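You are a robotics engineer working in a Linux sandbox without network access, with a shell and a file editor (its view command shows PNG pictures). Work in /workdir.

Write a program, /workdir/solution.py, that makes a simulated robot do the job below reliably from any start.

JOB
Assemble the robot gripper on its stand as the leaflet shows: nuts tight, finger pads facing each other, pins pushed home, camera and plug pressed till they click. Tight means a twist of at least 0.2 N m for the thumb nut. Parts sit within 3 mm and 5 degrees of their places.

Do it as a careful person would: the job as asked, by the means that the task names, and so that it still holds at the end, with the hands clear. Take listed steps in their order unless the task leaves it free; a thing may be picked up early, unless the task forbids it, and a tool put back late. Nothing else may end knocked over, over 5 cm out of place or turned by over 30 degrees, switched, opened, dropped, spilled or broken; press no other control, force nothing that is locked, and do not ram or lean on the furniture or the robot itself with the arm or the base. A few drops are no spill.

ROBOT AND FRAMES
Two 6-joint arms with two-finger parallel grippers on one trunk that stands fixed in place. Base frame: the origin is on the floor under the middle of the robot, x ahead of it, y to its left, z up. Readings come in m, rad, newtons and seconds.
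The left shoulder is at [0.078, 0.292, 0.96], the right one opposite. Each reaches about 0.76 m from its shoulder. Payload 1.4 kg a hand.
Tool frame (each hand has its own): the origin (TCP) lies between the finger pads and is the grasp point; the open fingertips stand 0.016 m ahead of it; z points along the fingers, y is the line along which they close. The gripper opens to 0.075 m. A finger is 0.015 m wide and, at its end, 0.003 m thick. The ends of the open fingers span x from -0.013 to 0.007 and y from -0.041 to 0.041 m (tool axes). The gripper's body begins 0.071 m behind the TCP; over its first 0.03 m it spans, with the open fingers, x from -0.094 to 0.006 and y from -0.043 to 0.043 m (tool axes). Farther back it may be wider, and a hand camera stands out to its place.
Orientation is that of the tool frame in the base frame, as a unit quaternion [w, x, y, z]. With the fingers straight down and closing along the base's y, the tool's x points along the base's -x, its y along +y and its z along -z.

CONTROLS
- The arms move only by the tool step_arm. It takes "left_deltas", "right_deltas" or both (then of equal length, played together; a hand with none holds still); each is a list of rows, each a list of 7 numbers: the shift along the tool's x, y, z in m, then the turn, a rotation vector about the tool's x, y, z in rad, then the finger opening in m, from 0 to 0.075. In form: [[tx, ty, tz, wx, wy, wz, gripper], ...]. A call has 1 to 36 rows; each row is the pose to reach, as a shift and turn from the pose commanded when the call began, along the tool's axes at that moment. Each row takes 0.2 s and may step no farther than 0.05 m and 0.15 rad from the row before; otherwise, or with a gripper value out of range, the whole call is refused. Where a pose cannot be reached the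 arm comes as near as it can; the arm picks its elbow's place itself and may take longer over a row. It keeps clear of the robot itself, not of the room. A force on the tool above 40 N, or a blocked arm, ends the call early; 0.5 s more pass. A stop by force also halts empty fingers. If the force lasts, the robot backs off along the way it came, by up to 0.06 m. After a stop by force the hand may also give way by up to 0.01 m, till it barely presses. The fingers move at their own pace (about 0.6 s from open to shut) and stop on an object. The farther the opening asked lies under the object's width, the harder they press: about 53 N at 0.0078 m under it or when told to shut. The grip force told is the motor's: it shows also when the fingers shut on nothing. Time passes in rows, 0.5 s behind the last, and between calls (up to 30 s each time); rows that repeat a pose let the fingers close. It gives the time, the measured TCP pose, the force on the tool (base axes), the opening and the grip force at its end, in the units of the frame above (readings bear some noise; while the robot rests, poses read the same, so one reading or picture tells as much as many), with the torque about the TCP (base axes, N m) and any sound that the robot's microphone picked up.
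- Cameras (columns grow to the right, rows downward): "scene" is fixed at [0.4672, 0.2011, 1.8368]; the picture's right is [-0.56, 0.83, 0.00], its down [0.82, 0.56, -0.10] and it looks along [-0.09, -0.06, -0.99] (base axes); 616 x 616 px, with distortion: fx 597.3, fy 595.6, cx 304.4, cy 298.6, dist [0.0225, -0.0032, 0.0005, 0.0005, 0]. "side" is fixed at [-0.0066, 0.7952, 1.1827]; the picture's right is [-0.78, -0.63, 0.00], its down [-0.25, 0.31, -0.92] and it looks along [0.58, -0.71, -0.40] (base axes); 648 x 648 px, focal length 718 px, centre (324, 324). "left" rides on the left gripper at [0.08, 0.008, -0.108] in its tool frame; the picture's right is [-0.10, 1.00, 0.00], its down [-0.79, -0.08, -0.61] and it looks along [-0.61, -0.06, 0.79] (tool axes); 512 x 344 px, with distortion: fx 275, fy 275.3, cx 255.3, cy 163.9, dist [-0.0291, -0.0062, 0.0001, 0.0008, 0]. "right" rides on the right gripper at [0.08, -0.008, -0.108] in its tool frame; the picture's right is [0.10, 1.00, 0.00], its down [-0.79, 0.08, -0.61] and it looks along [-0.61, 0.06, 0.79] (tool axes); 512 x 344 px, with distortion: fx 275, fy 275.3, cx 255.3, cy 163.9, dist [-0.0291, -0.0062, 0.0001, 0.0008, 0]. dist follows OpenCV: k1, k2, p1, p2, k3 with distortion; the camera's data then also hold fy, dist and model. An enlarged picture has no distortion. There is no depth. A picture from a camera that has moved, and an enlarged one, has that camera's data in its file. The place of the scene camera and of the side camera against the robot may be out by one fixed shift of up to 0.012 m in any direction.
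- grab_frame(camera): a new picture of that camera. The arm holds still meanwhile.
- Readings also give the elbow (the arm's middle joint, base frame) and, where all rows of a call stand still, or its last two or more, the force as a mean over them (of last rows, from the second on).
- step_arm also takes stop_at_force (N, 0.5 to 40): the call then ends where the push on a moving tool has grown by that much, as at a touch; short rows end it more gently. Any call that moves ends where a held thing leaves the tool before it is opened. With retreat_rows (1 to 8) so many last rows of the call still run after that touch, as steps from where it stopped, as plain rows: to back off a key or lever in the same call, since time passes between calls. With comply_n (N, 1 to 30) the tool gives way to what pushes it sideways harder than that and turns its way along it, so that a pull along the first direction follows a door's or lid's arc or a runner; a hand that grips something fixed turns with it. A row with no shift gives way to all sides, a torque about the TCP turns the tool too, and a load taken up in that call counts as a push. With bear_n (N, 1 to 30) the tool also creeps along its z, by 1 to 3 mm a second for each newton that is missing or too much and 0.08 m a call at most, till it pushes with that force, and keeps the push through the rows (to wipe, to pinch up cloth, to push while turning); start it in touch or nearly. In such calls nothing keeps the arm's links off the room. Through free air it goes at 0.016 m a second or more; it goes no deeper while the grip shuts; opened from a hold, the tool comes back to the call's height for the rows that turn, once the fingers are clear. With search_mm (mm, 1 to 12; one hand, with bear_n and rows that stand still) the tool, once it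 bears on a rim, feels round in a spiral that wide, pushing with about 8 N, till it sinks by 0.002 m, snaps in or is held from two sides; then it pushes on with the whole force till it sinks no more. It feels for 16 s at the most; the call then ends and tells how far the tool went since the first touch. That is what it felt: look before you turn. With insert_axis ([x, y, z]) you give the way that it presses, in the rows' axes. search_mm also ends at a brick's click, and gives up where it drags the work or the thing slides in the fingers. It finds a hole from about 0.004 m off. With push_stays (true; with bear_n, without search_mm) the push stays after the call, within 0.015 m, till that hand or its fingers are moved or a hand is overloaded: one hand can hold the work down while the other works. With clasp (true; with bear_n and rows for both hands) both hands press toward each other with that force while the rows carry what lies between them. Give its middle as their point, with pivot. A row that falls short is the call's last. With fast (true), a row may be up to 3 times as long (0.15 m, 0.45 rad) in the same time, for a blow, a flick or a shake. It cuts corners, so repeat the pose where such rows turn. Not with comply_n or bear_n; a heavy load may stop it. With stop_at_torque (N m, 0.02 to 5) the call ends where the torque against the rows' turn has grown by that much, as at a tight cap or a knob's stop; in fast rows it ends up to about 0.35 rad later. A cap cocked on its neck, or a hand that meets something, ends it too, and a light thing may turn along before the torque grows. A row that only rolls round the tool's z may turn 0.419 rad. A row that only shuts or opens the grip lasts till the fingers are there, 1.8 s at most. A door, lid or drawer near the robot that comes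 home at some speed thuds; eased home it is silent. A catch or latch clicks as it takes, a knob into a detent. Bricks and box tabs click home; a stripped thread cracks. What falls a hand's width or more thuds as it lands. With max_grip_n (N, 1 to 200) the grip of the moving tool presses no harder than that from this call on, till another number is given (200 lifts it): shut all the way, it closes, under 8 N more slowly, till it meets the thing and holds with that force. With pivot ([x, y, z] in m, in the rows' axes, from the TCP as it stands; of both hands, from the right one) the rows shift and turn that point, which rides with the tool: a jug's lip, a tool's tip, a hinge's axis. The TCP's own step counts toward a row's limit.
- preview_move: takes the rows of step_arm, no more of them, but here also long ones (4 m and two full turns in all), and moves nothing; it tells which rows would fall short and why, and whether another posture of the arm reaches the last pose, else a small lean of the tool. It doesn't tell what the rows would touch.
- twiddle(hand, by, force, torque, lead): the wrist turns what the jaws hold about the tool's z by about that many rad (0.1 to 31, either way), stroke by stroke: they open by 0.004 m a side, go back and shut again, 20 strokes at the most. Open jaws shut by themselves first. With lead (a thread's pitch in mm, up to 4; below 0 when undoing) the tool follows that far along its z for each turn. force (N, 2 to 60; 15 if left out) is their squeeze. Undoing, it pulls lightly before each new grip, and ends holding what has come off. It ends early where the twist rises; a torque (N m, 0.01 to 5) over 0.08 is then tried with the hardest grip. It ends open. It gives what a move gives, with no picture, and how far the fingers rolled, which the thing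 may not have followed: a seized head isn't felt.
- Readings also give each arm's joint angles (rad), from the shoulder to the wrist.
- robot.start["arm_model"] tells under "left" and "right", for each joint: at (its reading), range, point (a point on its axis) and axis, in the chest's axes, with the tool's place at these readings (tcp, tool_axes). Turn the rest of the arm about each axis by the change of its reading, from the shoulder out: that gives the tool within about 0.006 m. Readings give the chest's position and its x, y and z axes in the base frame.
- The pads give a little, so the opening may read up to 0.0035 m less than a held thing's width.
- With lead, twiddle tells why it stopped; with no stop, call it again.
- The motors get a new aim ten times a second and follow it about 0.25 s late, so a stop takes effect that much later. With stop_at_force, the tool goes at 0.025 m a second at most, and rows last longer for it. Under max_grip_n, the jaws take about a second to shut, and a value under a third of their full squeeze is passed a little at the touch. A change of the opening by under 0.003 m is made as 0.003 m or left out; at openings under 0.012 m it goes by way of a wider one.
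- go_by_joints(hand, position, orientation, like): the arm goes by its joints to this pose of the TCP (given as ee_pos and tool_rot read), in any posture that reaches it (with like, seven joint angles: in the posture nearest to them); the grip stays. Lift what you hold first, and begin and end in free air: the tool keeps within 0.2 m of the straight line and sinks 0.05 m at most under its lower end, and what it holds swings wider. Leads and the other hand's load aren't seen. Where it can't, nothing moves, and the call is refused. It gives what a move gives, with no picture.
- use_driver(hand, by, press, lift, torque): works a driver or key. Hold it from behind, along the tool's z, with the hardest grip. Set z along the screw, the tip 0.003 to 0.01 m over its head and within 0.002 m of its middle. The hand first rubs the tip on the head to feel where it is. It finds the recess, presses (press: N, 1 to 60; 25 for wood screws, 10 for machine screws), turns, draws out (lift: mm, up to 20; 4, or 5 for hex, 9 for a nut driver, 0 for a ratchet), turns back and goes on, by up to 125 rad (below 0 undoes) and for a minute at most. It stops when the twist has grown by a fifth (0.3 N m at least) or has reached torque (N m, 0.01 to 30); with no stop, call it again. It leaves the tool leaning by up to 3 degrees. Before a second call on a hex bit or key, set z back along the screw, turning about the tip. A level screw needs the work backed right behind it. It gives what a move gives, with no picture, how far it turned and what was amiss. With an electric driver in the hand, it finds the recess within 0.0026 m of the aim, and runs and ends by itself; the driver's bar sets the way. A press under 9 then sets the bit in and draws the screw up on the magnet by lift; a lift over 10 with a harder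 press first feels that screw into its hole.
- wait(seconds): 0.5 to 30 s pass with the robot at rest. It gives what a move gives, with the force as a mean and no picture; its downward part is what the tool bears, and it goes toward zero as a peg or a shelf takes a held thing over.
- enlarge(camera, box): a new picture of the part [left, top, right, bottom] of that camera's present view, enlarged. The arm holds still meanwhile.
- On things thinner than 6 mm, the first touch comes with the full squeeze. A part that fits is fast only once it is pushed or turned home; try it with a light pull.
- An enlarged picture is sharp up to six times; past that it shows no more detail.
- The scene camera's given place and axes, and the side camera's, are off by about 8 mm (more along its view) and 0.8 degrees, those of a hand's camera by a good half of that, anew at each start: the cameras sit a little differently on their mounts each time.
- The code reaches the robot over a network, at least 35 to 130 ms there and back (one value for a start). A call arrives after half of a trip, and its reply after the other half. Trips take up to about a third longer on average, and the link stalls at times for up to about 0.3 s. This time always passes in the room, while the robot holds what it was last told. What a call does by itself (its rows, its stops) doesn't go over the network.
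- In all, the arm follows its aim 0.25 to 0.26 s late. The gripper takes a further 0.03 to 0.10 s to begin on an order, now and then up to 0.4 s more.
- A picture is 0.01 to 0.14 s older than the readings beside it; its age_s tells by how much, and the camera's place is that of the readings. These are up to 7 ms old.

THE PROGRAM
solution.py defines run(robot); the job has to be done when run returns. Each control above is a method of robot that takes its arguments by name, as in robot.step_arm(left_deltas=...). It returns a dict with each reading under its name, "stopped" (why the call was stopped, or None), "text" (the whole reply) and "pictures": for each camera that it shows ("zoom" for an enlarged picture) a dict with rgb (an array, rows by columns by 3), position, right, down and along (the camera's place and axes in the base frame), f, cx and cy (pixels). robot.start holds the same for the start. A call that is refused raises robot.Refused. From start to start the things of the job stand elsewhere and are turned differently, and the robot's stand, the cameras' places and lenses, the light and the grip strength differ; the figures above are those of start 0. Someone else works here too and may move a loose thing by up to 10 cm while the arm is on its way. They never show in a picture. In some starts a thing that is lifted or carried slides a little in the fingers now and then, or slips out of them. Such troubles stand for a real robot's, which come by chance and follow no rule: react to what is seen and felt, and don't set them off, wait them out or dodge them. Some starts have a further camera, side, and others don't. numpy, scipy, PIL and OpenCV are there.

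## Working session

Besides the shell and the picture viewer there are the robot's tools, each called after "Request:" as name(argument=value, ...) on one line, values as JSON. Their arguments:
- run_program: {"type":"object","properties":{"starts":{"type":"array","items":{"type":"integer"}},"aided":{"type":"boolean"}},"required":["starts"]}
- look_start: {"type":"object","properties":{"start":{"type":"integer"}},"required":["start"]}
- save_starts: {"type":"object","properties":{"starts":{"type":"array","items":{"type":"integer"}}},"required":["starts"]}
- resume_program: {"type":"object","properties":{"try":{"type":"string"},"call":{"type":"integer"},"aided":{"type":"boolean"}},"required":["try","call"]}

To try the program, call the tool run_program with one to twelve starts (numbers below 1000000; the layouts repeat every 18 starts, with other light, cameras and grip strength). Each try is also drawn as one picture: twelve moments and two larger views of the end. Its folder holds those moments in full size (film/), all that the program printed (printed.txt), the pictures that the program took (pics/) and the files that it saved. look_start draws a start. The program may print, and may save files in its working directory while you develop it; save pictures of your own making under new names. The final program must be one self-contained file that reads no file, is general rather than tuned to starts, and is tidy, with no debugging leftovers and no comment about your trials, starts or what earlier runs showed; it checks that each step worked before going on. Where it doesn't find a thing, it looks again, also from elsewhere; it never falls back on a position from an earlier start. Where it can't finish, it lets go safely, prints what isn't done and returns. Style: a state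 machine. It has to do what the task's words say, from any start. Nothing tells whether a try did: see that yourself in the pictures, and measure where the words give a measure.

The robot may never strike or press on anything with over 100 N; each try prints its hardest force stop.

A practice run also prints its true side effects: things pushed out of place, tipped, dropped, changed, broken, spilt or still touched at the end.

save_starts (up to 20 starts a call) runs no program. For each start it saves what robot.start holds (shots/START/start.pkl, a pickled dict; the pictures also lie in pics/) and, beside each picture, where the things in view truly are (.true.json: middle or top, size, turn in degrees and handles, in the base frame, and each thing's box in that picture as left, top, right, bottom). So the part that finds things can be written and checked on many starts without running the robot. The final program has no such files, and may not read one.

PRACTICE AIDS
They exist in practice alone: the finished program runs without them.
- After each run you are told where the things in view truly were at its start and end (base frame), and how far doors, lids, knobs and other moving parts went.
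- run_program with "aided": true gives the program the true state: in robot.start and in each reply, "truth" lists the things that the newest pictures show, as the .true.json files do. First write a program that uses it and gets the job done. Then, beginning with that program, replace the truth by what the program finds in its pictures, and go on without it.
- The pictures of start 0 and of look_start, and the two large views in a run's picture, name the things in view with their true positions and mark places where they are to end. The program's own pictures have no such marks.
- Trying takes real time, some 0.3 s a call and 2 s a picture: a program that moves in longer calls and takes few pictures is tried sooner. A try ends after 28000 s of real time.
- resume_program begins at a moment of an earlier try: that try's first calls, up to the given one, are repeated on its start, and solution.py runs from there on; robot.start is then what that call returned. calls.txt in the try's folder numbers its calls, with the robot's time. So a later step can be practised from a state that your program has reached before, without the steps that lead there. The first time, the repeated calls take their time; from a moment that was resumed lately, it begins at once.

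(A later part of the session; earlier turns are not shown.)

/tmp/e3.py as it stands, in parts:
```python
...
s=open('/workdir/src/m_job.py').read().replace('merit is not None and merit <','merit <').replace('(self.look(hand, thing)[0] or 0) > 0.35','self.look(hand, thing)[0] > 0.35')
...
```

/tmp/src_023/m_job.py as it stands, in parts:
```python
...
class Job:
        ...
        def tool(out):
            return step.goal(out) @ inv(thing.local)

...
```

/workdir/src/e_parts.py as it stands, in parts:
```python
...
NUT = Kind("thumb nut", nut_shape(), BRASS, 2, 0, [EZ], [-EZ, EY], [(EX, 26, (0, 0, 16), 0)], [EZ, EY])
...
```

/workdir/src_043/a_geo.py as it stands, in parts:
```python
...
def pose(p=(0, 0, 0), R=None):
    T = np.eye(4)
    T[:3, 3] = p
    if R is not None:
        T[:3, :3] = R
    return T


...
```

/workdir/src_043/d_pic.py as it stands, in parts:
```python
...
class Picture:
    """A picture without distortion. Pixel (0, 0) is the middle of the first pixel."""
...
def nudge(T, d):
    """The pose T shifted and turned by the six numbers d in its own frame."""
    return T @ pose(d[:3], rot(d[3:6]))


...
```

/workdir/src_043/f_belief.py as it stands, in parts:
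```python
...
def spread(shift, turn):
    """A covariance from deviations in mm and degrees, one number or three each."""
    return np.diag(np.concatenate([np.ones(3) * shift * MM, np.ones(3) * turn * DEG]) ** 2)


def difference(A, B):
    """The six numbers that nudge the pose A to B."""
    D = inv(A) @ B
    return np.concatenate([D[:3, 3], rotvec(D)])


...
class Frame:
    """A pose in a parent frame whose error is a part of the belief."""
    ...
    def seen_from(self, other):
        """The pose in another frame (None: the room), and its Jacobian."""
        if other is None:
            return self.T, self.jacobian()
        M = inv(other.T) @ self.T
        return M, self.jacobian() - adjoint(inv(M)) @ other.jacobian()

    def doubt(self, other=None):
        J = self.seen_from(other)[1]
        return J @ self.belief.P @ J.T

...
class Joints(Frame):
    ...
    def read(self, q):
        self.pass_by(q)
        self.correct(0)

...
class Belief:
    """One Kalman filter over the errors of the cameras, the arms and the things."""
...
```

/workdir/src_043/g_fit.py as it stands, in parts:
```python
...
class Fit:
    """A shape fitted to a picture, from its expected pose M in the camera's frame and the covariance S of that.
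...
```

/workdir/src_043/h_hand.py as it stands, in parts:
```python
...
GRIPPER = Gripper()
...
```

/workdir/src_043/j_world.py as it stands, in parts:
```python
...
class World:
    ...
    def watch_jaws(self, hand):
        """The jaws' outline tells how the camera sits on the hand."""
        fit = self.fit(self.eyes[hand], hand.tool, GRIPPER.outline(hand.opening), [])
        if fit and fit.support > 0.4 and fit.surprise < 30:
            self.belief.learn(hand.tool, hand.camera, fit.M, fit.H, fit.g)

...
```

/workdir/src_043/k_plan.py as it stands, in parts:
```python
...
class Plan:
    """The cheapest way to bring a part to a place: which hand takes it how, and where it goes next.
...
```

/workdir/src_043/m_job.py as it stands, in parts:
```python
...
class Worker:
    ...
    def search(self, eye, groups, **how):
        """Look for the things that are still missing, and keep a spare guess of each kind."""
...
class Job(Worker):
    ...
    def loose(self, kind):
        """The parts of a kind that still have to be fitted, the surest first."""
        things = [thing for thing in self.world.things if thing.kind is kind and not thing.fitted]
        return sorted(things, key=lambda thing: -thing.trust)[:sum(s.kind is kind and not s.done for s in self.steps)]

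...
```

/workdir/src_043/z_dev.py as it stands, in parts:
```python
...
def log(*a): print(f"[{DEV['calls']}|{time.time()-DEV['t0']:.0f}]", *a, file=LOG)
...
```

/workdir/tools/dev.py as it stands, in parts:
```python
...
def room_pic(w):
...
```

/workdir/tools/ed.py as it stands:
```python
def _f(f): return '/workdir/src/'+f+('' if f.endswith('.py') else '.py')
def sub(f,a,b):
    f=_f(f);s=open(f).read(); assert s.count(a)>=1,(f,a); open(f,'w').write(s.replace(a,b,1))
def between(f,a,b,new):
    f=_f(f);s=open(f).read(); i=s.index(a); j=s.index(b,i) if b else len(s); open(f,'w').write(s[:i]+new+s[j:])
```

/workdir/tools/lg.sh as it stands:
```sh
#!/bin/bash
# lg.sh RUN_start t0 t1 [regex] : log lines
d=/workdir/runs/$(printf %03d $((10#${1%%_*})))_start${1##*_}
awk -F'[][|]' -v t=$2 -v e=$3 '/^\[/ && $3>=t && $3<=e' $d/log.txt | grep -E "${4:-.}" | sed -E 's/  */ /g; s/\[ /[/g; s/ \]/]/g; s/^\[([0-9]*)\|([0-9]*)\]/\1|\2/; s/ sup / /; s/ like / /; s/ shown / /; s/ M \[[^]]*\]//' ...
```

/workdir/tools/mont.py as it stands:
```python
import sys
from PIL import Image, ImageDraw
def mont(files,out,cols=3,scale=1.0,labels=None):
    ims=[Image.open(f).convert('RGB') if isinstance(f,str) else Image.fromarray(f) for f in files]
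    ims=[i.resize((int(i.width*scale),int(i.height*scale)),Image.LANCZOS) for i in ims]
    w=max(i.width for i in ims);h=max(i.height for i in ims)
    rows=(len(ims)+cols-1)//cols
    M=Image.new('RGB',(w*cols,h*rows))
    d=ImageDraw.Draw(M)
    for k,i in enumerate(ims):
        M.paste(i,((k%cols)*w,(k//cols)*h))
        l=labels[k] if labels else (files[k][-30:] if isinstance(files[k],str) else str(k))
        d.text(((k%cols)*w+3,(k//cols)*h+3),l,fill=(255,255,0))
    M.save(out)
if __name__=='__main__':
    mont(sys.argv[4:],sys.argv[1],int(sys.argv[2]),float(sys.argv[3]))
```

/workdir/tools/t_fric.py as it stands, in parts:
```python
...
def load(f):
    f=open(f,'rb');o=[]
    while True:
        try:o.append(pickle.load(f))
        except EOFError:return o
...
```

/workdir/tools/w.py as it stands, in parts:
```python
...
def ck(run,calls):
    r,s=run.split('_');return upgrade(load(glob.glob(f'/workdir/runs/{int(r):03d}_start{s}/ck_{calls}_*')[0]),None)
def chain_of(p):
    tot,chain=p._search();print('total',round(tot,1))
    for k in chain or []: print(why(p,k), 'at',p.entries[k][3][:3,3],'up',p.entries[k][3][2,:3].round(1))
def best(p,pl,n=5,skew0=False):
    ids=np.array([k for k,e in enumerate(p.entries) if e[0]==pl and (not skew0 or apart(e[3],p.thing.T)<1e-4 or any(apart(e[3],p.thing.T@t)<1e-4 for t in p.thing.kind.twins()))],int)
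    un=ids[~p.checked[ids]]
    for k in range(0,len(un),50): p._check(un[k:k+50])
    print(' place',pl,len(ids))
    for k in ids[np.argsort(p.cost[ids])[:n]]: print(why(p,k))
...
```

View /workdir/v/a.png

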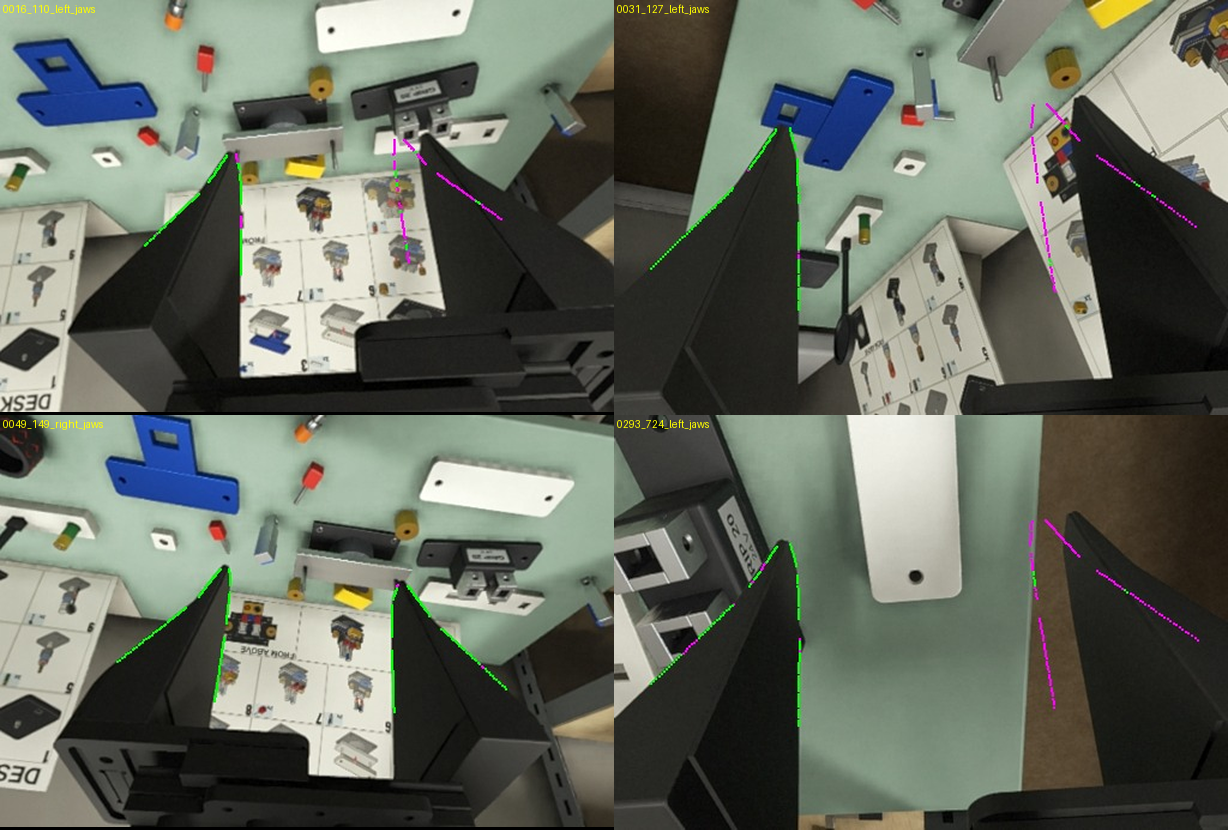

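```bash
cd /workdir; export OMP_NUM_THREADS=1; ls runs/047_start151/pics | head -5;  ls runs/047_start151/pics | wc -l; sed -n 105,112p runs/047_start151/calls.txt | cut -c1-200; cat tools/dev.py | head -60; cat > /tmp/a.py <<'E'
import glob,re,numpy as np
A=[];F=[]
for d in sorted(glob.glob('/workdir/runs/0[34]*_start*')):
    try: L=[l for l in open(d+'/log.txt') if ' jaws sup' in l]
    except: continue
    if 'start151' in d: continue
    for l in L:
        (F if 'sd 6' in l else A).append(float(re.search(r'sup ([\d.]+)',l)[1]))
print(len(F),np.percentile(F,[0,1,5,25,50]),len(A),np.percentile(A,[0,1,5,10,25,50]))
E
python3 /tmp/a.py
```

```text
000_left.json
000_left.png
000_right.json
000_right.png
000_scene.json
2096
105 31.3 s enlarge
106 31.6 s enlarge
107 32.0 s enlarge
108 35.2 s step_arm
109 37.0 s step_arm
110 37.1 s grab_frame
111 37.6 s enlarge
112 37.7 s enlarge
import pickle,sys,time,json,glob
sys.path.insert(0,'/workdir/tools')
from mont import mont
for _f in sorted(glob.glob('/workdir/src/[a-y]_*.py')): exec(compile(open(_f).read(),_f,'exec'))
np.set_printoptions(precision=3,suppress=True,linewidth=200)
def draw(pic,fits,scale=1,gamma=0.7):
    im=cv2.resize((255*(pic.raw/255.)**gamma).astype(np.uint8),None,fx=scale,fy=scale,interpolation=cv2.INTER_CUBIC)
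    for f in fits:
        s,M=f.sight,f.M
        if not len(s.X): continue
        uv,n=s.project(M)
        w=s.misses(M,1.5)[1] if s.found is not None else np.ones(len(uv))
        for p,ww,k in zip(uv,w,s.kind):
            q=np.round((p+0.5)*scale-0.5).astype(int)
            if 0<=q[0]<im.shape[1]-1 and 0<=q[1]<im.shape[0]-1:
                im[q[1]:q[1]+2,q[0]:q[0]+2]=((0,255,0) if k!=CREASE else (0,255,255)) if ww>0.3 else (255,0,255)
    return im
class Fake:
    """scene camera from stored tiles"""
    def __init__(s,n):
        s.start,s.z=pickle.load(open(f'/workdir/data/s{n}.pkl','rb'));s.full=s.z[0][3];s.count=0
        s.f=s.full['f']*4;s.c=np.array([s.full['cx'],s.full['cy']])*4+100;s.m=np.zeros((2664,2664,3),np.uint8)
        for e in s.z:
            if e[1]=='tile':
                p=e[3];k=s.f/p['f'];A=np.array([[k,0,s.c[0]-.5-k*(p['cx']-.5)],[0,k,s.c[1]-.5-k*(p['cy']-.5)]])
                cv2.warpAffine(cv2.copyMakeBorder(p['rgb'],6,6,6,6,cv2.BORDER_REPLICATE),A-np.array([[0,0,6*k],[0,0,6*k]]),(2664,2664),s.t(),cv2.INTER_CUBIC)
                w=cv2.warpAffine(np.full((628,628),255,np.uint8),A-np.array([[0,0,6*k],[0,0,6*k]]),(2664,2664))
                w2=cv2.warpAffine(np.full((616,616),255,np.uint8),A,(2664,2664))
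                mk=((w==255)&(s.m.max(2)==0))|(w2==255);s.m[mk]=s._t[mk]
    def t(s):
        s._t=np.zeros_like(s.m);return s._t
    def grab_frame(s,camera): return {'pictures':{camera:s.full}}
    def enlarge(s,camera,box):
        s.count+=1
        k=616/(box[2]-box[0])/4;c=(np.array([s.full['cx'],s.full['cy']])-box[:2])*k*4
        A=np.array([[k,0,c[0]-.5-k*(s.c[0]-.5)],[0,k,c[1]-.5-k*(s.c[1]-.5)]])
        p={kk:s.full[kk] for kk in('position','right','down','along')};p.update(f=s.f*k,cx=c[0],cy=c[1],rgb=cv2.warpAffine(s.m,A,(616,616),flags=cv2.INTER_CUBIC))
        return {'pictures':{'zoom':p}}
def truth(n):
    T=[]
    for f in glob.glob(f'/workdir/shots/{n%18}/pics/*.true.json'):
        j=json.load(open(f));j=j if isinstance(j,list) else j.get('things',j)
        for t in j:
            if not any(t['name']==u['name'] and np.allclose(t['centre'],u['centre'],atol=.003) for u in T): T.append(t)
    return T
import io
def load(path):
    src=open('/workdir/src/z_dev.py').read()
    src=src[src.index('def _shared'):src.index('def overlay')]
    globals().setdefault('DEV',{});exec(src,globals());return load_state(path,None)
def room_pic(w):
    r=w.room;r._build();tb,tp=r.maps;low,high=r.low,r.high
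    h=((tp[:,:,:r.air.shape[2]]==0)*np.arange(1,r.air.shape[2]+1)).max(2)
    h=cv2.resize(h.astype(np.uint8),r.floor.shape[::-1],interpolation=cv2.INTER_NEAREST)
    im=np.zeros(r.floor.shape+(3,),np.uint8);im[r.floor]=(60,110,70);im[tb<=0]=(200,200,200)
    im[h>0]=cv2.applyColorMap((h*9).astype(np.uint8),cv2.COLORMAP_JET)[...,::-1][h>0]
    f=lambda X:((X[...,:2]-r.LOW[:2])/r.CELL).astype(int)
    for t in w.things:
        a=f(apply(inv(r.T)@t.T,t.shape.cloud)).clip(0,np.array(im.shape[:2])-1);im[a[:,0],a[:,1]]=(255,255,0) if t.trust>0.1 else (255,0,255)
    a,b=f(low),f(high);cv2.rectangle(im,(int(a[1]),int(a[0])),(int(b[1]),int(b[0])),(255,255,255))
149 [0.83   0.8448 0.864  0.9    0.93  ] 1517 [0.29   0.4916 0.59   0.64   0.74   0.82  ]
```

```bash
cd /workdir; export OMP_NUM_THREADS=1; ls runs/047_start151/pics | grep -E '^1(09|10|11)_'; sed -n 1,60p src/d_pic.py; cat > /tmp/a.py <<'E'
exec(open('/workdir/tools/w.py').read())
from PIL import Image
j=json.load(open('/workdir/runs/047_start151/pics/110_left.json'));print(j)
E
python3 /tmp/a.py
```

```text
109_zoom.json
109_zoom.png
110_zoom.json
110_zoom.png
111_zoom.json
111_zoom.png


# ---------------------------------------------------------------- pictures

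BORDER = 30


def ramp(x, low, high):
    return np.clip((x - low) / (high - low), 0, 1)


def tints(rgb):
    """How green, how warm and how light each colour value is."""
    logs = np.log(rgb + 6)
    return logs[..., 1] - (logs[..., 0] + logs[..., 2]) / 2, logs[..., 0] - logs[..., 2], rgb.mean(-1)


def colour_shares(rgb, table):
    """How much each colour value looks like each of COLOURS, given the tints of the bench top."""
    green, warm, light = tints(rgb)
    fade = light / (light + 6)
    green, warm = green - (table[0] - 0.1) * fade, warm - (table[1] + 0.06) * fade
    hue = green / warm.clip(0.1)
    top = ramp(green, 0.035, 0.06) * ramp(green, 0.4, 0.25) * ramp(light, 12, 25)
    top = top * ramp(warm - green, 0.04, -0.04) * ramp(warm, -0.45, -0.3)
    gold = ramp(warm, 0.12, 0.35) * ramp(hue, 0.12, 0.22)
    red = ramp(warm, 0.25, 0.5) * ramp(hue, -0.12, -0.28)
    orange = ramp(warm, 0.45, 0.75) * ramp(hue, 0.24, 0.14) * ramp(hue, -0.26, -0.14)
    plain = (1 - top) * ramp(np.abs(warm), 0.5, 0.3)
    return np.stack([top, ramp(-warm, 0.35, 0.6), red, gold, np.maximum(gold, 0.6 * ramp(light, 215, 240)), orange,
                     plain * ramp(light / table[2], 0.4, 0.8), plain * ramp(light / table[2], 1.05, 0.7),
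                     np.maximum(plain, 0.5 * top)])


class Picture:
    """A picture without distortion. Pixel (0, 0) is the middle of the first pixel."""

    def __init__(self, shot):
        rgb = np.ascontiguousarray(shot["rgb"])
        self.f, self.centre = float(shot["f"]), np.array([shot["cx"], shot["cy"]], float) - 0.5
        self.size = np.array(rgb.shape[1::-1])
        if any(shot.get("dist", ())):
            given = np.array([[self.f, 0, self.centre[0]], [0, shot["fy"], self.centre[1]], [0, 0, 1]])
            wanted = np.array([[self.f, 0, self.centre[0]], [0, self.f, self.centre[1]], [0, 0, 1]])
            maps = cv2.initUndistortRectifyMap(given, np.array(shot["dist"], float), None, wanted,
                                               tuple(int(n) for n in self.size), cv2.CV_32FC1)
            rgb = cv2.remap(rgb, *maps, cv2.INTER_CUBIC, borderMode=cv2.BORDER_REPLICATE)
        U, _, V = np.linalg.svd(np.array([shot["right"], shot["down"], shot["along"]]).T)
        self.told = pose(shot["position"], U @ V)
        self.raw = rgb  #dev
        self.rgb = cv2.GaussianBlur(rgb.astype(np.float32), (0, 0), 0.6)
        self.table = [0.11, -0.03, 155.0]
        self._maps = {}

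    def read_table(self, spots):
        """Take the bench top's tints from pixels of which most show it, if there are enough."""
        spots = spots[self.inside(spots, 2)]
        if len(spots) < 60:
            return
        green, warm, light = tints(self.sample(spots[:, None], cv2.blur(self.rgb, (5, 5)))[:, 0])Traceback (most recent call last):
  File "/tmp/a.py", line 3, in <module>
    j=json.load(open('/workdir/runs/047_start151/pics/110_left.json'));print(j)
                ~~~~^^^^^^^^^^^^^^^^^^^^^^^^^^^^^^^^^^^^^^^^^^^^^^^^^
FileNotFoundError: [Errno 2] No such file or directory: '/workdir/runs/047_start151/pics/110_left.json'
```

```bash
cd /workdir; export OMP_NUM_THREADS=1; ls runs/047_start151/pics | grep -E '_(left|right).png' | head -12; ls runs/047_start151/pics | sed -n 195,225p | tr '\n' ' '; cat runs/047_start151/pics/000_left.json
```

```text
000_left.png
000_right.png
1028_left.png
1053_left.png
1092_left.png
1100_left.png
1102_left.png
1117_left.png
1148_left.png
116_left.png
1179_left.png
1205_left.png
1001_zoom.json 1001_zoom.png 1003_zoom.json 1003_zoom.png 1005_zoom.json 1005_zoom.png 100_zoom.json 100_zoom.png 1010_zoom.json 1010_zoom.png 1014_zoom.json 1014_zoom.png 1015_zoom.json 1015_zoom.png 1016_zoom.json 1016_zoom.png 1017_scene.json 1017_scene.png 1018_zoom.json 1018_zoom.png 1019_zoom.json 1019_zoom.png 101_zoom.json 101_zoom.png 1020_zoom.json 1020_zoom.png 1021_zoom.json 1021_zoom.png 1022_zoom.json 1022_zoom.png 1023_zoom.json {"position": [0.2241, 0.1459, 1.0802], "right": [0.1013, 0.9948, -0.0076], "down": [0.7866, -0.0754, 0.6128], "along": [0.6091, -0.0681, -0.7902], "f": 275.0, "cx": 255.3, "cy": 163.9, "fy": 275.3, "dist": [-0.0291, -0.0062, 0.0001, 0.0008, 0], "model": "radial", "age_s": 0.039}
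```

```bash
cd /workdir; export OMP_NUM_THREADS=1; cat > /tmp/e.py <<'E'
exec(open('/workdir/tools/ed.py').read())
sub('j_world','''        fit = self.fit(self.eyes[hand], hand.tool, GRIPPER.outline(hand.opening), [])
        if fit and fit.support > 0.4 and fit.surprise < 30:
''','''        eye, outline = self.eyes[hand], GRIPPER.outline(hand.opening)
        fit = self.fit(eye, hand.tool, outline, [])
        if fit and fit.support < 0.75:
            M, S = hand.tool.seen_from(eye.frame)[0], hand.tool.doubt(eye.frame)
            depth = S[:, 2] / math.sqrt(S[2, 2])
            begins = [Fit(fit.picture, outline, nudge(M, k * depth), S - 0.9 * np.outer(depth, depth)).M for k in range(-3, 4)]
            fit = max((Fit(fit.picture, outline, M, S, begin=begin) for begin in begins), key=lambda entry: entry.support)
        if fit and fit.support > 0.62 and fit.surprise < 30:
''')
E
python3 /tmp/e.py; cat > /tmp/a.py <<'E'
exec(open('/workdir/tools/w.py').read())
from PIL import Image
def pic(f):
    j=json.load(open(f[:-3]+'json'));j['rgb']=np.array(Image.open(f).convert('RGB'));return Picture(j)
rng=np.random.default_rng(0)
job=ck('47_151',184)
S=spread([2.6, 2.8, 5.4], 0.35)
outline=GRIPPER.outline(0.0749)
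for run in ['151','144','161','153','148','160']:
  for h in job.world.hands:
    fs=sorted(glob.glob(f'/workdir/runs/047_start{run}/pics/*_{h.name}.png'),key=lambda f:int(f.split('/')[-1].split('_')[0]))[1:3]
    for f in fs:
        p=pic(f)
        b=Belief();tool=Frame(b,None,pose(),spread(1,1));cam=Frame(b,tool,h.mount,S)
        M0,S0=tool.seen_from(cam)[0],tool.doubt(cam)
        def robust(M,S):
            fit=Fit(p,outline,M,S);s0=fit.support
            if fit.support<0.75:
                depth = S[:, 2] / math.sqrt(S[2, 2])
                begins = [Fit(fit.picture, outline, nudge(M, k * depth), S - 0.9 * np.outer(depth, depth)).M for k in range(-3, 4)]
                fit = max((Fit(fit.picture, outline, M, S, begin=begin) for begin in begins), key=lambda entry: entry.support)
            return s0,fit
        t=time.time();s0,fit=robust(M0,S0)
        out=[]
        for k in range(12):
            M=nudge(fit.M,1.6*np.linalg.cholesky(S0+1e-12*np.eye(6))@rng.standard_normal(6))
            a,g=robust(M,S0);out.append(f'{a:.1f}>{g.support:.1f}' if a<0.75 else '.')
        print(run,h.name,f'{s0:.2f} {fit.support:.2f} sur {fit.surprise:.0f}',(difference(M0,fit.M)[:3]*1e3).round(1),' '.join(out),f'{time.time()-t:.1f}s')
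E
python3 /tmp/a.py
```

```text
151 left 0.44 0.90 sur 18 [ 9.3  9.8 -4.8] . . 0.4>0.9 . . . . . . . . . 0.6s
151 left 0.54 0.91 sur 18 [ 9.3  9.8 -4.7] . . . . . . 0.6>0.9 . . . . 0.5>0.9 0.8s
151 right 0.93 0.93 sur 3 [-1.4  3.5  3.2] . . . . . . . . . . . . 0.2s
151 right 0.92 0.92 sur 3 [-1.5  3.5  3.2] . . . . . . . . . . . . 0.2s
144 left 0.93 0.93 sur 5 [-7.  -0.6  1. ] . . . . . . . . . . . . 0.2s
144 left 0.90 0.90 sur 4 [-6.8 -0.5  0.7] . . . . . . . . . . . . 0.2s
144 right 0.92 0.92 sur 4 [-0.5 -2.6 -1.4] . . . . . . . . . . . . 0.2s
144 right 0.89 0.89 sur 3 [-0.5 -2.6 -1.2] . . 0.5>0.9 . . . . . . . . . 0.4s
161 left 0.94 0.94 sur 14 [-3.3  7.7  9.6] . . . . . . . . . . . . 0.2s
161 left 0.94 0.94 sur 14 [-3.3  7.8  9.6] . . . . . . . . . . . . 0.2s
161 right 0.85 0.85 sur 3 [3.2 3.7 1.2] . . . . . . . . . . . . 0.2s
161 right 0.85 0.85 sur 3 [3.2 3.7 1.3] . . . . . . . . . . . . 0.2s
153 left 0.89 0.89 sur 2 [ 3.5 -0.1  1.2] . . . . . . . . . . . . 0.2s
153 left 0.84 0.84 sur 2 [ 3.6 -0.   0.9] . . 0.3>0.8 . 0.3>0.8 . . . . . . . 0.6s
153 right 0.93 0.93 sur 4 [-1.3 -2.   6.7] . . . . . . . . . . . 0.4>0.9 0.4s
153 right 0.80 0.80 sur 4 [-1.4 -2.   7.2] . . . . . . . . . . . . 0.2s
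148 left 0.93 0.93 sur 4 [-1.4  4.  -2.1] . . . . . . . . . . . . 0.2s
148 left 0.89 0.89 sur 4 [-1.4  3.9 -2.1] . . . . . . . . . . . . 0.2s
148 right 0.95 0.95 sur 1 [-0.2  1.3 -1.2] . . . . . . . . . 0.6>1.0 0.3>1.0 . 0.6s
148 right 0.93 0.93 sur 1 [-0.3  1.3 -1.1] . . . . . . . . . . . . 0.2s
160 left 0.93 0.93 sur 1 [-0.7  0.6 -1.3] . . . . . . . . . . . . 0.2s
160 left 0.91 0.91 sur 1 [-0.7  0.7 -1.3] . . . . . . . 0.5>0.9 . . . . 0.4s
160 right 0.93 0.93 sur 2 [1.5 1.5 1.7] 0.4>0.9 . . . . . . . . . . . 0.4s
160 right 0.87 0.87 sur 2 [1.5 1.6 1.9] . . . 0.4>0.9 0.5>0.9 . . . . . . . 0.5s
```

```bash
cd /workdir; export OMP_NUM_THREADS=1; cat > /tmp/e.py <<'E'
exec(open('/workdir/tools/ed.py').read())
sub('j_world','if fit and fit.support > 0.62 and fit.surprise < 30:','if fit and fit.support > 0.62 and fit.surprise < 50:')
E
python3 /tmp/e.py; W=150 tools/lg.sh 47_153 1730 9000 'STATE|PLAN|DROP|MISHAP|cand|examine|ring' | head -100
```

```text
818|1732 STATE carry
819|1734 examine thumb nut 0.67 sur 0 0.67 [0. -0.1 -0. -0. -0. 0.]
819|1734 ring 0.61 0.17 61
819|1734 STATE bring
820|1737 DROP thumb nut row 3 of 17 at [0.411 -0.06 0.816]
823|1739 MISHAP the thumb nut has left the hand 
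823|1739 STATE recover
825|1741 STATE choose
834|1753 cand scene 
834|1753 STATE find
838|1760 cand scene 
854|1775 cand right nut 0.75 [0.41 -0.059]
860|1781 examine thumb nut 0.67 sur 0 0.69 [0.2 0.2 -0.3 -0. -0. 6.7]
860|1781 ring 0.76 0.22 61
860|1782 STATE choose
866|1789 STATE find
869|1794 examine padded finger 0.55 sur 0 0.55 [0.4 -0.8 -0.1 -0.6 -0.3 -0.2]
869|1794 STATE choose
880|1813 cand scene 
881|1827 PLAN thumb nut right 11.9 True take [0.274 -0.201 -0.94] leave [0.242 0.242 -0.94] [0.533 -0.092 0.792]
881|1827 STATE take
887|1840 examine thumb nut 0.62 sur 0 0.64 [0.4 -0.2 -0.5 0. -0. 13.1]
887|1840 ring 0.76 0.26 61
899|1858 STATE carry
900|1859 examine thumb nut 0.63 sur 3 0.63 [-0. 0.1 0.1 -0. 0. -0.]
900|1859 ring 0.6 0.21 61
900|1859 STATE bring
901|1864 DROP thumb nut row 12 of 17 at [0.511 -0.08 0.91]
904|1868 MISHAP the thumb nut has left the hand 
904|1868 STATE recover
906|1870 STATE choose
913|1879 cand scene 
913|1879 STATE find
916|1886 cand scene nut 0.56 [0.4 0.022]
921|1892 examine thumb nut 0.56 sur 1 0.57 [0.2 0.4 0.1 -0.3 0.8 -0.]
921|1892 ring -0.04 0.79 27
921|1892 STATE choose
931|1906 cand scene 
945|1929 examine thumb nut 0.49 sur 0 0.47 [0.2 0. 0. -0.3 -0.2 0.]
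945|1929 ring 0.26 0.17 61
945|1929 STATE choose
955|1944 cand scene 
961|1965 examine thumb nut 0.63 sur 0 0.60 [0.1 0.1 0. -0.6 0.2 0.]
961|1965 ring -0.17 0.76 57
961|1965 STATE choose
971|1979 cand scene 
983|2000 examine thumb nut 0.62 sur 0 0.57 [-0.1 -0.4 -0.1 -0.8 0.4 -0.]
983|2000 ring 0.51 0.17 61
983|2000 STATE choose
990|2010 STATE find
1011|2051 cand left 
1017|2067 cand left 
1019|2077 cand left finger 0.30 [0.448 -0.053]
1042|2116 cand right 
1048|2130 cand right 
1052|2145 cand right 
1067|2171 cand left finger 0.35 [0.783 -0.14]
1074|2188 cand left 
1076|2198 cand left finger 0.25 [0.473 -0.038]
1093|2235 cand right finger 0.54 [0.441 -0.439] | finger 0.44 [0.237 -0.397] | finger 0.39 [0.265 -0.386]
1120|2266 STATE choose
1130|2281 cand scene 
1143|2305 examine thumb nut 0.55 sur 0 0.49 [0. 0.1 0.3 -1.1 0.7 -0.]
1143|2305 ring 0.41 0.11 62
1143|2305 STATE choose
1154|2317 cand scene 
1159|2333 examine thumb nut 0.61 sur 0 0.57 [0.2 0.3 -0. -1. 0.3 0.]
1159|2333 ring -0.18 0.78 56
1159|2333 STATE choose
1169|2349 cand scene 
1181|2371 examine thumb nut 0.62 sur 0 0.53 [-0. -0.2 0.1 -1.1 0.5 0.]
1181|2371 ring 0.51 0.17 61
1181|2371 STATE choose
1188|2379 STATE find
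1225|2425 cand right 
1231|2436 cand right 
1235|2449 cand right finger 0.35 [0.413 -0.11]
1239|2456 examine padded finger 0.34 sur 6 0.28 [53.4 9.7 49.8 57.7 -74.2 -62.8]
1254|2477 cand left 
1259|2489 cand left 
1261|2511 cand left 
1310|2556 STATE choose
1321|2567 cand scene 
1334|2583 examine thumb nut 0.60 sur 0 0.53 [-0.2 -0.3 -0. -1.1 0.5 -0.]
1334|2583 ring 0.4 0.12 62
1334|2583 STATE choose
1345|2594 cand scene 
1350|2611 examine thumb nut 0.63 sur 0 0.60 [0.2 0.3 0. -1.2 0.2 0.]
1350|2611 ring -0.19 0.79 57
1350|2611 STATE choose
1360|2619 cand scene 
1372|2636 examine thumb nut 0.61 sur 0 0.52 [-0.1 -0.3 0.1 -1.3 0.7 -0.]
1372|2636 ring 0.5 0.25 60
1372|2636 STATE choose
1383|2649 cand scene 
1396|2668 examine thumb nut 0.63 sur 0 0.54 [-0.1 -0.2 0. -1.2 0.4 -0.]
1396|2668 ring 0.4 0.11 62
1396|2668 STATE choose
1407|2680 cand scene 
1412|2695 examine thumb nut 0.61 sur 0 0.59 [0.2 0.3 -0. -1.2 0.3 0.]
```

View /workdir/runs/047_start153/film.png

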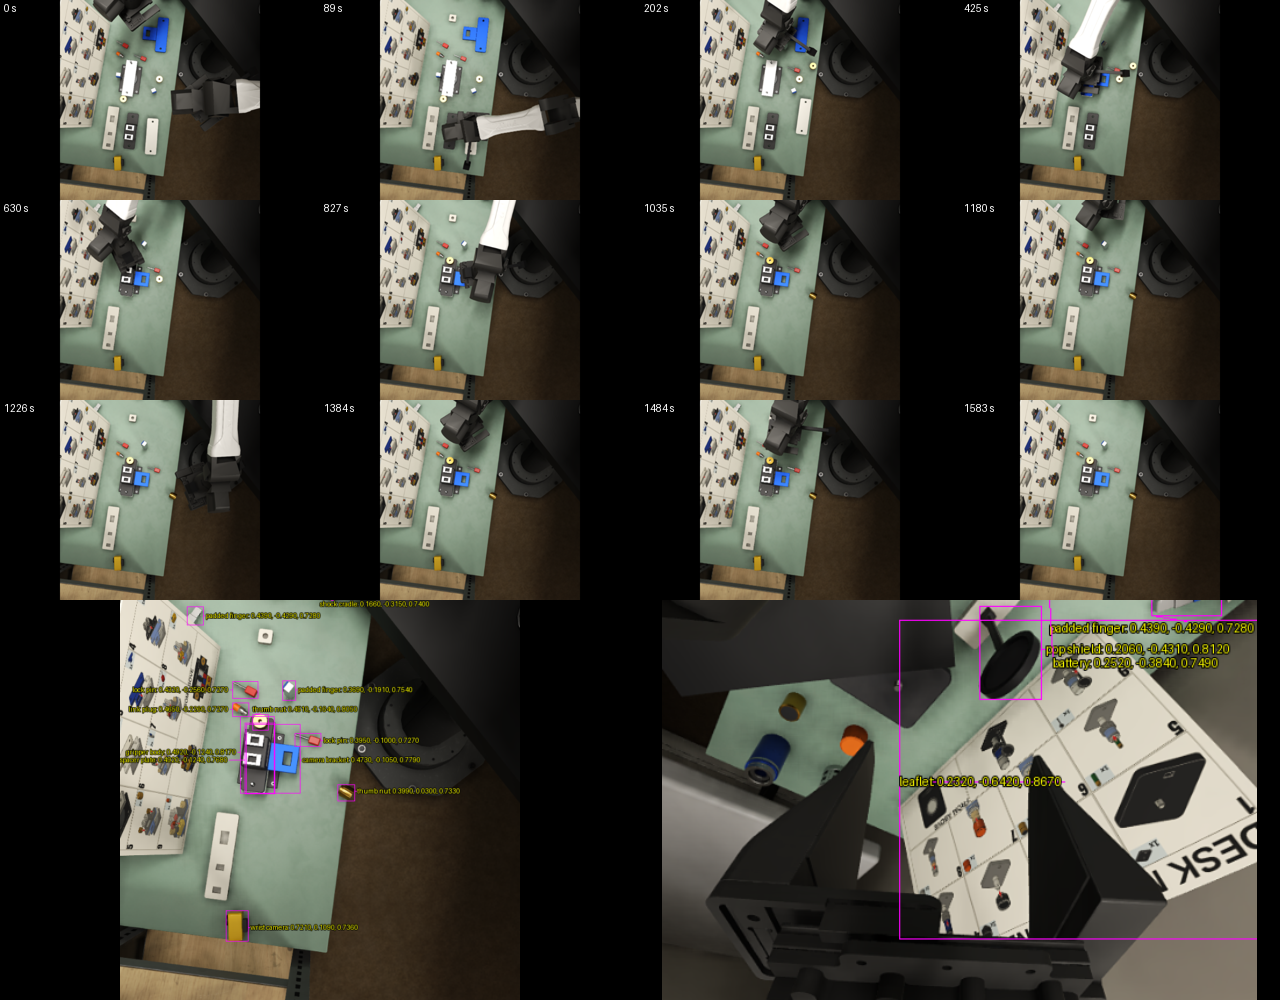

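```bash
cd /workdir; export OMP_NUM_THREADS=1; cat > /tmp/a.py <<'E'
exec(open('/workdir/tools/w.py').read())
job=ck('47_153',945);w=job.world
step=[s for s in job.steps if not s.done][0]
t=job.loose(NUT)[0];print(t.T,t.middle,t.trust)
t0=time.time();p=Plan(w,t,step);print(p.total,time.time()-t0,len(p.places))
best(p,0,6);best(p,1,4)
chain_of(p)
E
python3 /tmp/a.py; sed -n 60,100p tools/dev.py
```

```text
[[-0.904 -0.007 -0.427  0.405]
 [-0.427  0.015  0.904  0.01 ]
 [ 0.     1.    -0.016  0.733]
 [ 0.     0.     0.     1.   ]] [0.399 0.022 0.733] 0.3038020031832318
inf 3.181999683380127 275
 place 0 2700
   pl0 left cost 4.9 g 1.1 z [ 0.48 -0.63 -0.61] room 0.49 hard 36.2 lock pin pile -1.3 top 1.4
   pl0 left cost 4.9 g 1.1 z [ 0.48 -0.63 -0.61] room 0.49 hard 36.2 lock pin pile -1.3 top 1.4
   pl0 left cost 5.3 g 0.7 z [ 0.48 -0.63 -0.61] room 0.49 hard 36.2 lock pin pile -1.5 top 0.4
   pl0 left cost 5.3 g 0.7 z [ 0.48 -0.63 -0.61] room 0.49 hard 36.2 lock pin pile -1.5 top 0.4
   pl0 left cost 5.4 g 0.7 z [ 0.39 -0.69 -0.61] room 0.45 hard 44.3 camera bracket pile -1.9 top 0.4
   pl0 left cost 5.4 g 0.7 z [ 0.39 -0.69 -0.61] room 0.45 hard 44.3 camera bracket pile -1.9 top 0.4
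 place 1 652
   pl1 right cost 11.4 g 0.0 z [ 0.24  0.24 -0.94] room 0.27 hard 1.5 gripper body pile 91.4 top 76.2
   pl1 right cost 11.5 g 0.0 z [ 0.24  0.24 -0.94] room 0.27 hard 1.5 gripper body pile 91.4 top 76.2
   pl1 right cost 13.7 g 0.3 z [ 0.24  0.24 -0.94] room 0.27 hard 1.0 gripper body pile 91.0 top 79.0
   pl1 right cost 13.8 g 0.3 z [ 0.24  0.24 -0.94] room 0.27 hard 1.0 gripper body pile 91.0 top 79.0
total inf
    a,b=f(low),f(high);cv2.rectangle(im,(int(a[1]),int(a[0])),(int(b[1]),int(b[0])),(255,255,255))
    return np.ascontiguousarray(im.transpose(1,0,2)[::-1])
def why(p,k):
    place,hand,grasp,T=p.entries[k];w=p.world;h=w.hands[hand];g=p.grasps
    poses=p.places[place].tool_poses(T,g.pose[grasp],g.back[grasp]);q,room=h.reach(poses)
    X,r=h.balls(q,g.width[grasp]+2*GAP,at=poses);c=w.clearance(X,r,p.thing)
    flat=X.reshape(-1,3);R=np.tile(r,len(X));who=[((t.shape.distance(apply(inv(t.T),flat))-R).min(),t.kind.name) for t in w.things if t is not p.thing]+[((w.room.distances(flat)[0]-R).min(),'room')]
    return f'   pl{place} {h.name} cost {p.cost[k]:.1f} g {g.cost[grasp]:.1f} z {poses[0,:3,2].round(2)} room {room.min():.2f} hard {c[0].min()*1e3:.1f} {min(who)[1]} pile {c[1].min()*1e3:.1f} top {c[2].min()*1e3:.1f}'
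def why_all(p):
    for pl in (0,1):
        ids=np.array([k for k,e in enumerate(p.entries) if e[0]==pl],int)
        if len(ids):
            un=ids[~p.checked[ids]]
            for k in range(0,len(un),50): p._check(un[k:k+50])
            print('  n',len(ids),'ok',(p.cost[ids]<20).sum(),why(p,ids[p.cost[ids].argmin()]))
        else: print('  none',pl)
```

```bash
cd /workdir; export OMP_NUM_THREADS=1; cat >> /tmp/a.py <<'E'
place, hand, grasp = np.array([entry[:3] for entry in p.entries]).T
print(len(p.entries), p.checked.sum())
for pl in range(2,len(p.places)):
    T=p.places[pl].poses[0]
    if T[2,2]>0.9:
        ids=np.flatnonzero(place==pl)
        print(pl,T[:3,3],[ (int((hand[ids]==h).sum()), round(float(p.cost[ids][hand[ids]==h].min(initial=999)),1), int(p.checked[ids][hand[ids]==h].sum())) for h in (0,1)])
ids=np.flatnonzero((place==0)&(p.cost<30))
G=p.grasps.pose[grasp[ids]]
for h in (0,1):
    m=hand[ids]==h
    ang=np.degrees(np.arccos(-G[m][:,2,2])).round()
    print(h,{a:round(float(p.cost[ids][m][ang==a].min()),1) for a in np.unique(ang)})
cv2.imwrite('/workdir/v/a.png',cv2.resize(room_pic(w),None,fx=2,fy=2)[...,::-1])
E
python3 /tmp/a.py | tail -28
```

```text
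   pl1 right cost 11.5 g 0.0 z [ 0.24  0.24 -0.94] room 0.27 hard 1.5 gripper body pile 91.4 top 76.2
   pl1 right cost 13.7 g 0.3 z [ 0.24  0.24 -0.94] room 0.27 hard 1.0 gripper body pile 91.0 top 79.0
   pl1 right cost 13.8 g 0.3 z [ 0.24  0.24 -0.94] room 0.27 hard 1.0 gripper body pile 91.0 top 79.0
total inf
112268 3352
2 [ 0.309 -0.149  0.72 ] [(770, 2.0, 0), (1350, 2.0, 0)]
3 [ 0.38  -0.035  0.72 ] [(1120, 2.0, 0), (1230, 2.0, 0)]
4 [ 0.302 -0.226  0.72 ] [(196, 2.2, 0), (1310, 2.0, 0)]
5 [ 0.337 -0.078  0.72 ] [(1038, 2.0, 0), (1330, 2.0, 0)]
6 [ 0.252 -0.191  0.72 ] [(420, 2.1, 0), (1250, 2.0, 0)]
7 [0.429 0.    0.72 ] [(1102, 2.0, 0), (1070, 2.0, 0)]
8 [ 0.366 -0.262  0.72 ] [(100, 2.3, 0), (1360, 2.0, 0)]
93 [ 0.394 -0.021  0.72 ] [(1130, 2.0, 0), (1180, 2.0, 0)]
94 [ 0.323 -0.106  0.72 ] [(950, 2.0, 0), (1350, 2.0, 0)]
95 [ 0.288 -0.156  0.72 ] [(730, 2.0, 0), (1310, 2.0, 0)]
96 [0.443 0.014 0.72 ] [(1090, 2.0, 0), (950, 2.0, 0)]
97 [ 0.26  -0.212  0.72 ] [(240, 2.1, 0), (1280, 2.0, 0)]
98 [ 0.358 -0.156  0.72 ] [(530, 2.1, 0), (1338, 2.0, 0)]
99 [ 0.309 -0.248  0.72 ] [(150, 2.3, 0), (1318, 2.0, 0)]
184 [ 0.358 -0.042  0.72 ] [(1160, 2.0, 0), (1260, 2.0, 0)]
185 [ 0.408 -0.007  0.72 ] [(1140, 2.0, 0), (1110, 2.0, 0)]
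186 [ 0.309 -0.078  0.72 ] [(1020, 2.0, 0), (1320, 2.0, 0)]
187 [ 0.281 -0.134  0.72 ] [(824, 2.0, 0), (1308, 2.0, 0)]
188 [0.457 0.028 0.72 ] [(1070, 2.0, 0), (820, 2.0, 0)]
189 [ 0.358 -0.113  0.72 ] [(894, 2.0, 0), (1320, 2.0, 0)]
190 [ 0.238 -0.177  0.72 ] [(410, 2.1, 0), (1210, 2.0, 0)]
0 {np.float64(40.0): 4.9, np.float64(50.0): 6.8, np.float64(60.0): 16.9, np.float64(70.0): 18.8, np.float64(80.0): 16.1, np.float64(90.0): 16.4, np.float64(100.0): 20.4}
1 {np.float64(40.0): 16.2, np.float64(50.0): 13.1, np.float64(60.0): 12.5, np.float64(70.0): 13.1, np.float64(80.0): 8.6, np.float64(90.0): 7.4, np.float64(100.0): 9.4, np.float64(110.0): 20.1, np.float64(120.0): 22.1, np.float64(130.0): 21.2, np.float64(140.0): 19.4}
```

View /workdir/v/a.png

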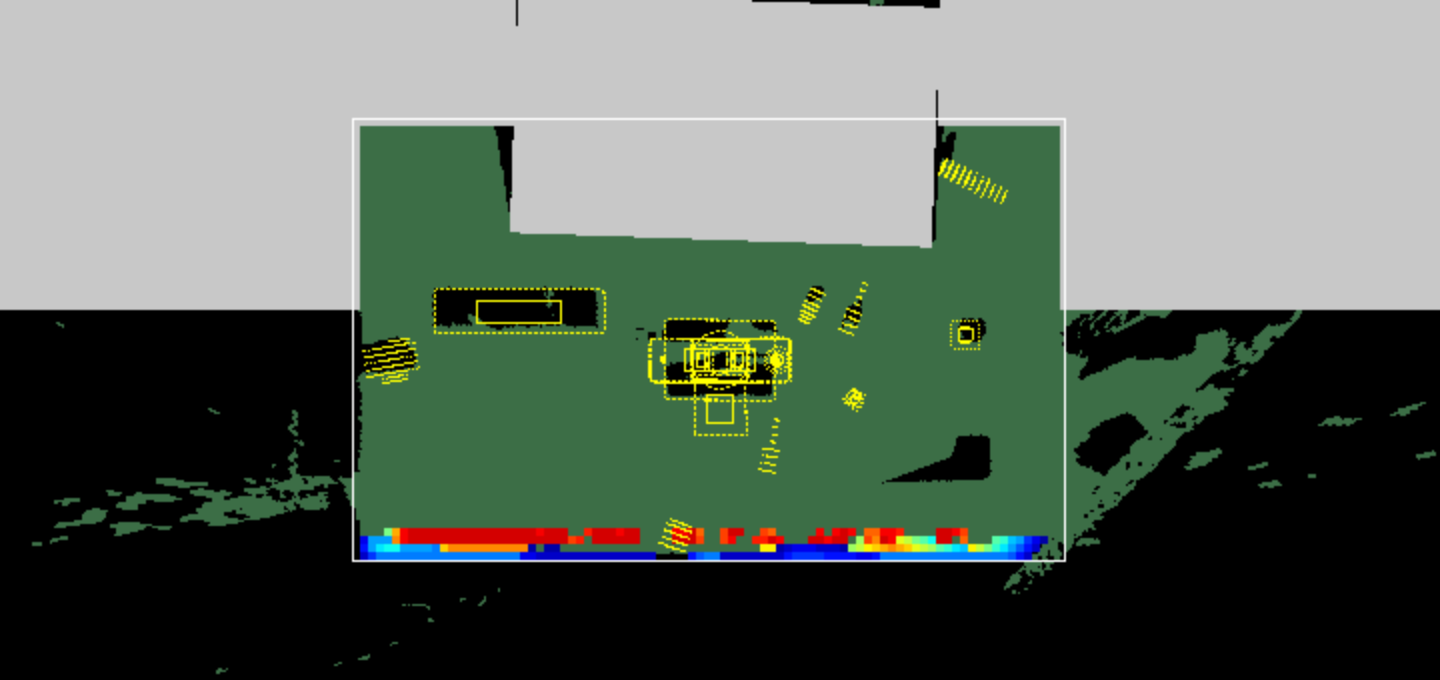

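```bash
cd /workdir; export OMP_NUM_THREADS=1; cat > /tmp/a.py <<'E'
exec(open('/workdir/tools/w.py').read())
job=ck('47_153',945);w=job.world
step=[s for s in job.steps if not s.done][0]
t=job.loose(NUT)[0]
p=Plan(w,t,step)
place, hand, grasp = np.array([entry[:3] for entry in p.entries]).T
print(np.isnan(p.cost).sum(), [ (pl,int(p.checked[place==pl].sum())) for pl in np.unique(place[p.checked])])
def tab(m):
    G=p.grasps.pose[grasp[m]];ang=np.degrees(np.arccos(-G[:,2,2])).round()
    return {(int(h),int(a)):round(float(p.cost[m][(ang==a)&(hand[m]==h)].min()),1) for h in (0,1) for a in np.unique(ang[hand[m]==h])}
print(tab(place==0));print(tab(place==1));print(tab(place==3));print(tab(place==9))
hold = hand * len(p.grasps.pose) + grasp
resting=np.where(np.arange(len(p.places)) == 0, 0, np.inf)
for k in range(3):
    taken, held = resting[place] + p.cost, np.full(2 * len(p.grasps.pose), np.inf)
    np.minimum.at(held, hold, taken)
    left, resting = held[hold] + p.cost, np.full(len(p.places), np.inf)
    np.minimum.at(resting, place, left);resting[:1]=np.inf
    print(k,resting[:12])
E
python3 /tmp/a.py | tail -28
```

```text
0 [(np.int64(0), 225), (np.int64(1), 200)]
{(0, 40): 1.3, (0, 50): 1.1, (0, 60): 1.1, (0, 70): 0.9, (0, 80): 1.0, (0, 90): 1.0, (0, 100): 0.9, (0, 110): 2.0, (0, 120): 11.0, (1, 40): 10.7, (1, 50): 3.9, (1, 60): 1.3, (1, 70): 1.0, (1, 80): 1.0, (1, 90): 0.9, (1, 100): 1.0, (1, 110): 0.9, (1, 120): 1.0, (1, 130): 1.1, (1, 140): 1.1}
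{(0, 40): 1.9, (0, 50): 2.9, (0, 60): 4.0, (0, 70): 5.3, (1, 20): 0.5, (1, 30): 1.1, (1, 40): 1.9, (1, 50): 2.9, (1, 60): 4.0, (1, 70): 5.3}
{(0, 0): 2.0, (0, 10): 2.0, (0, 20): 2.1, (0, 30): 2.1, (0, 40): 2.2, (0, 50): 2.3, (1, 0): 2.0, (1, 10): 2.0, (1, 20): 2.1, (1, 30): 2.1, (1, 40): 2.2, (1, 50): 2.3}
{(0, 40): 3.5, (0, 50): 2.9, (0, 60): 2.6, (0, 70): 2.4, (0, 80): 2.2, (0, 90): 14.6, (1, 40): 3.1, (1, 50): 2.3, (1, 60): 2.3, (1, 70): 2.2, (1, 80): 2.1, (1, 90): 2.0, (1, 100): 2.1, (1, 110): 2.2, (1, 120): 2.2}
0 [   inf 84.835    inf    inf    inf    inf    inf    inf    inf  3.021  3.021  3.021]
1 [   inf 79.136 87.385 87.385 87.385 87.385 87.385 87.385 87.385  7.006  7.006  7.006]
2 [   inf 80.101 81.686 81.686 81.686 81.686 81.686 81.686 81.686 11.026 11.026 11.026]
```

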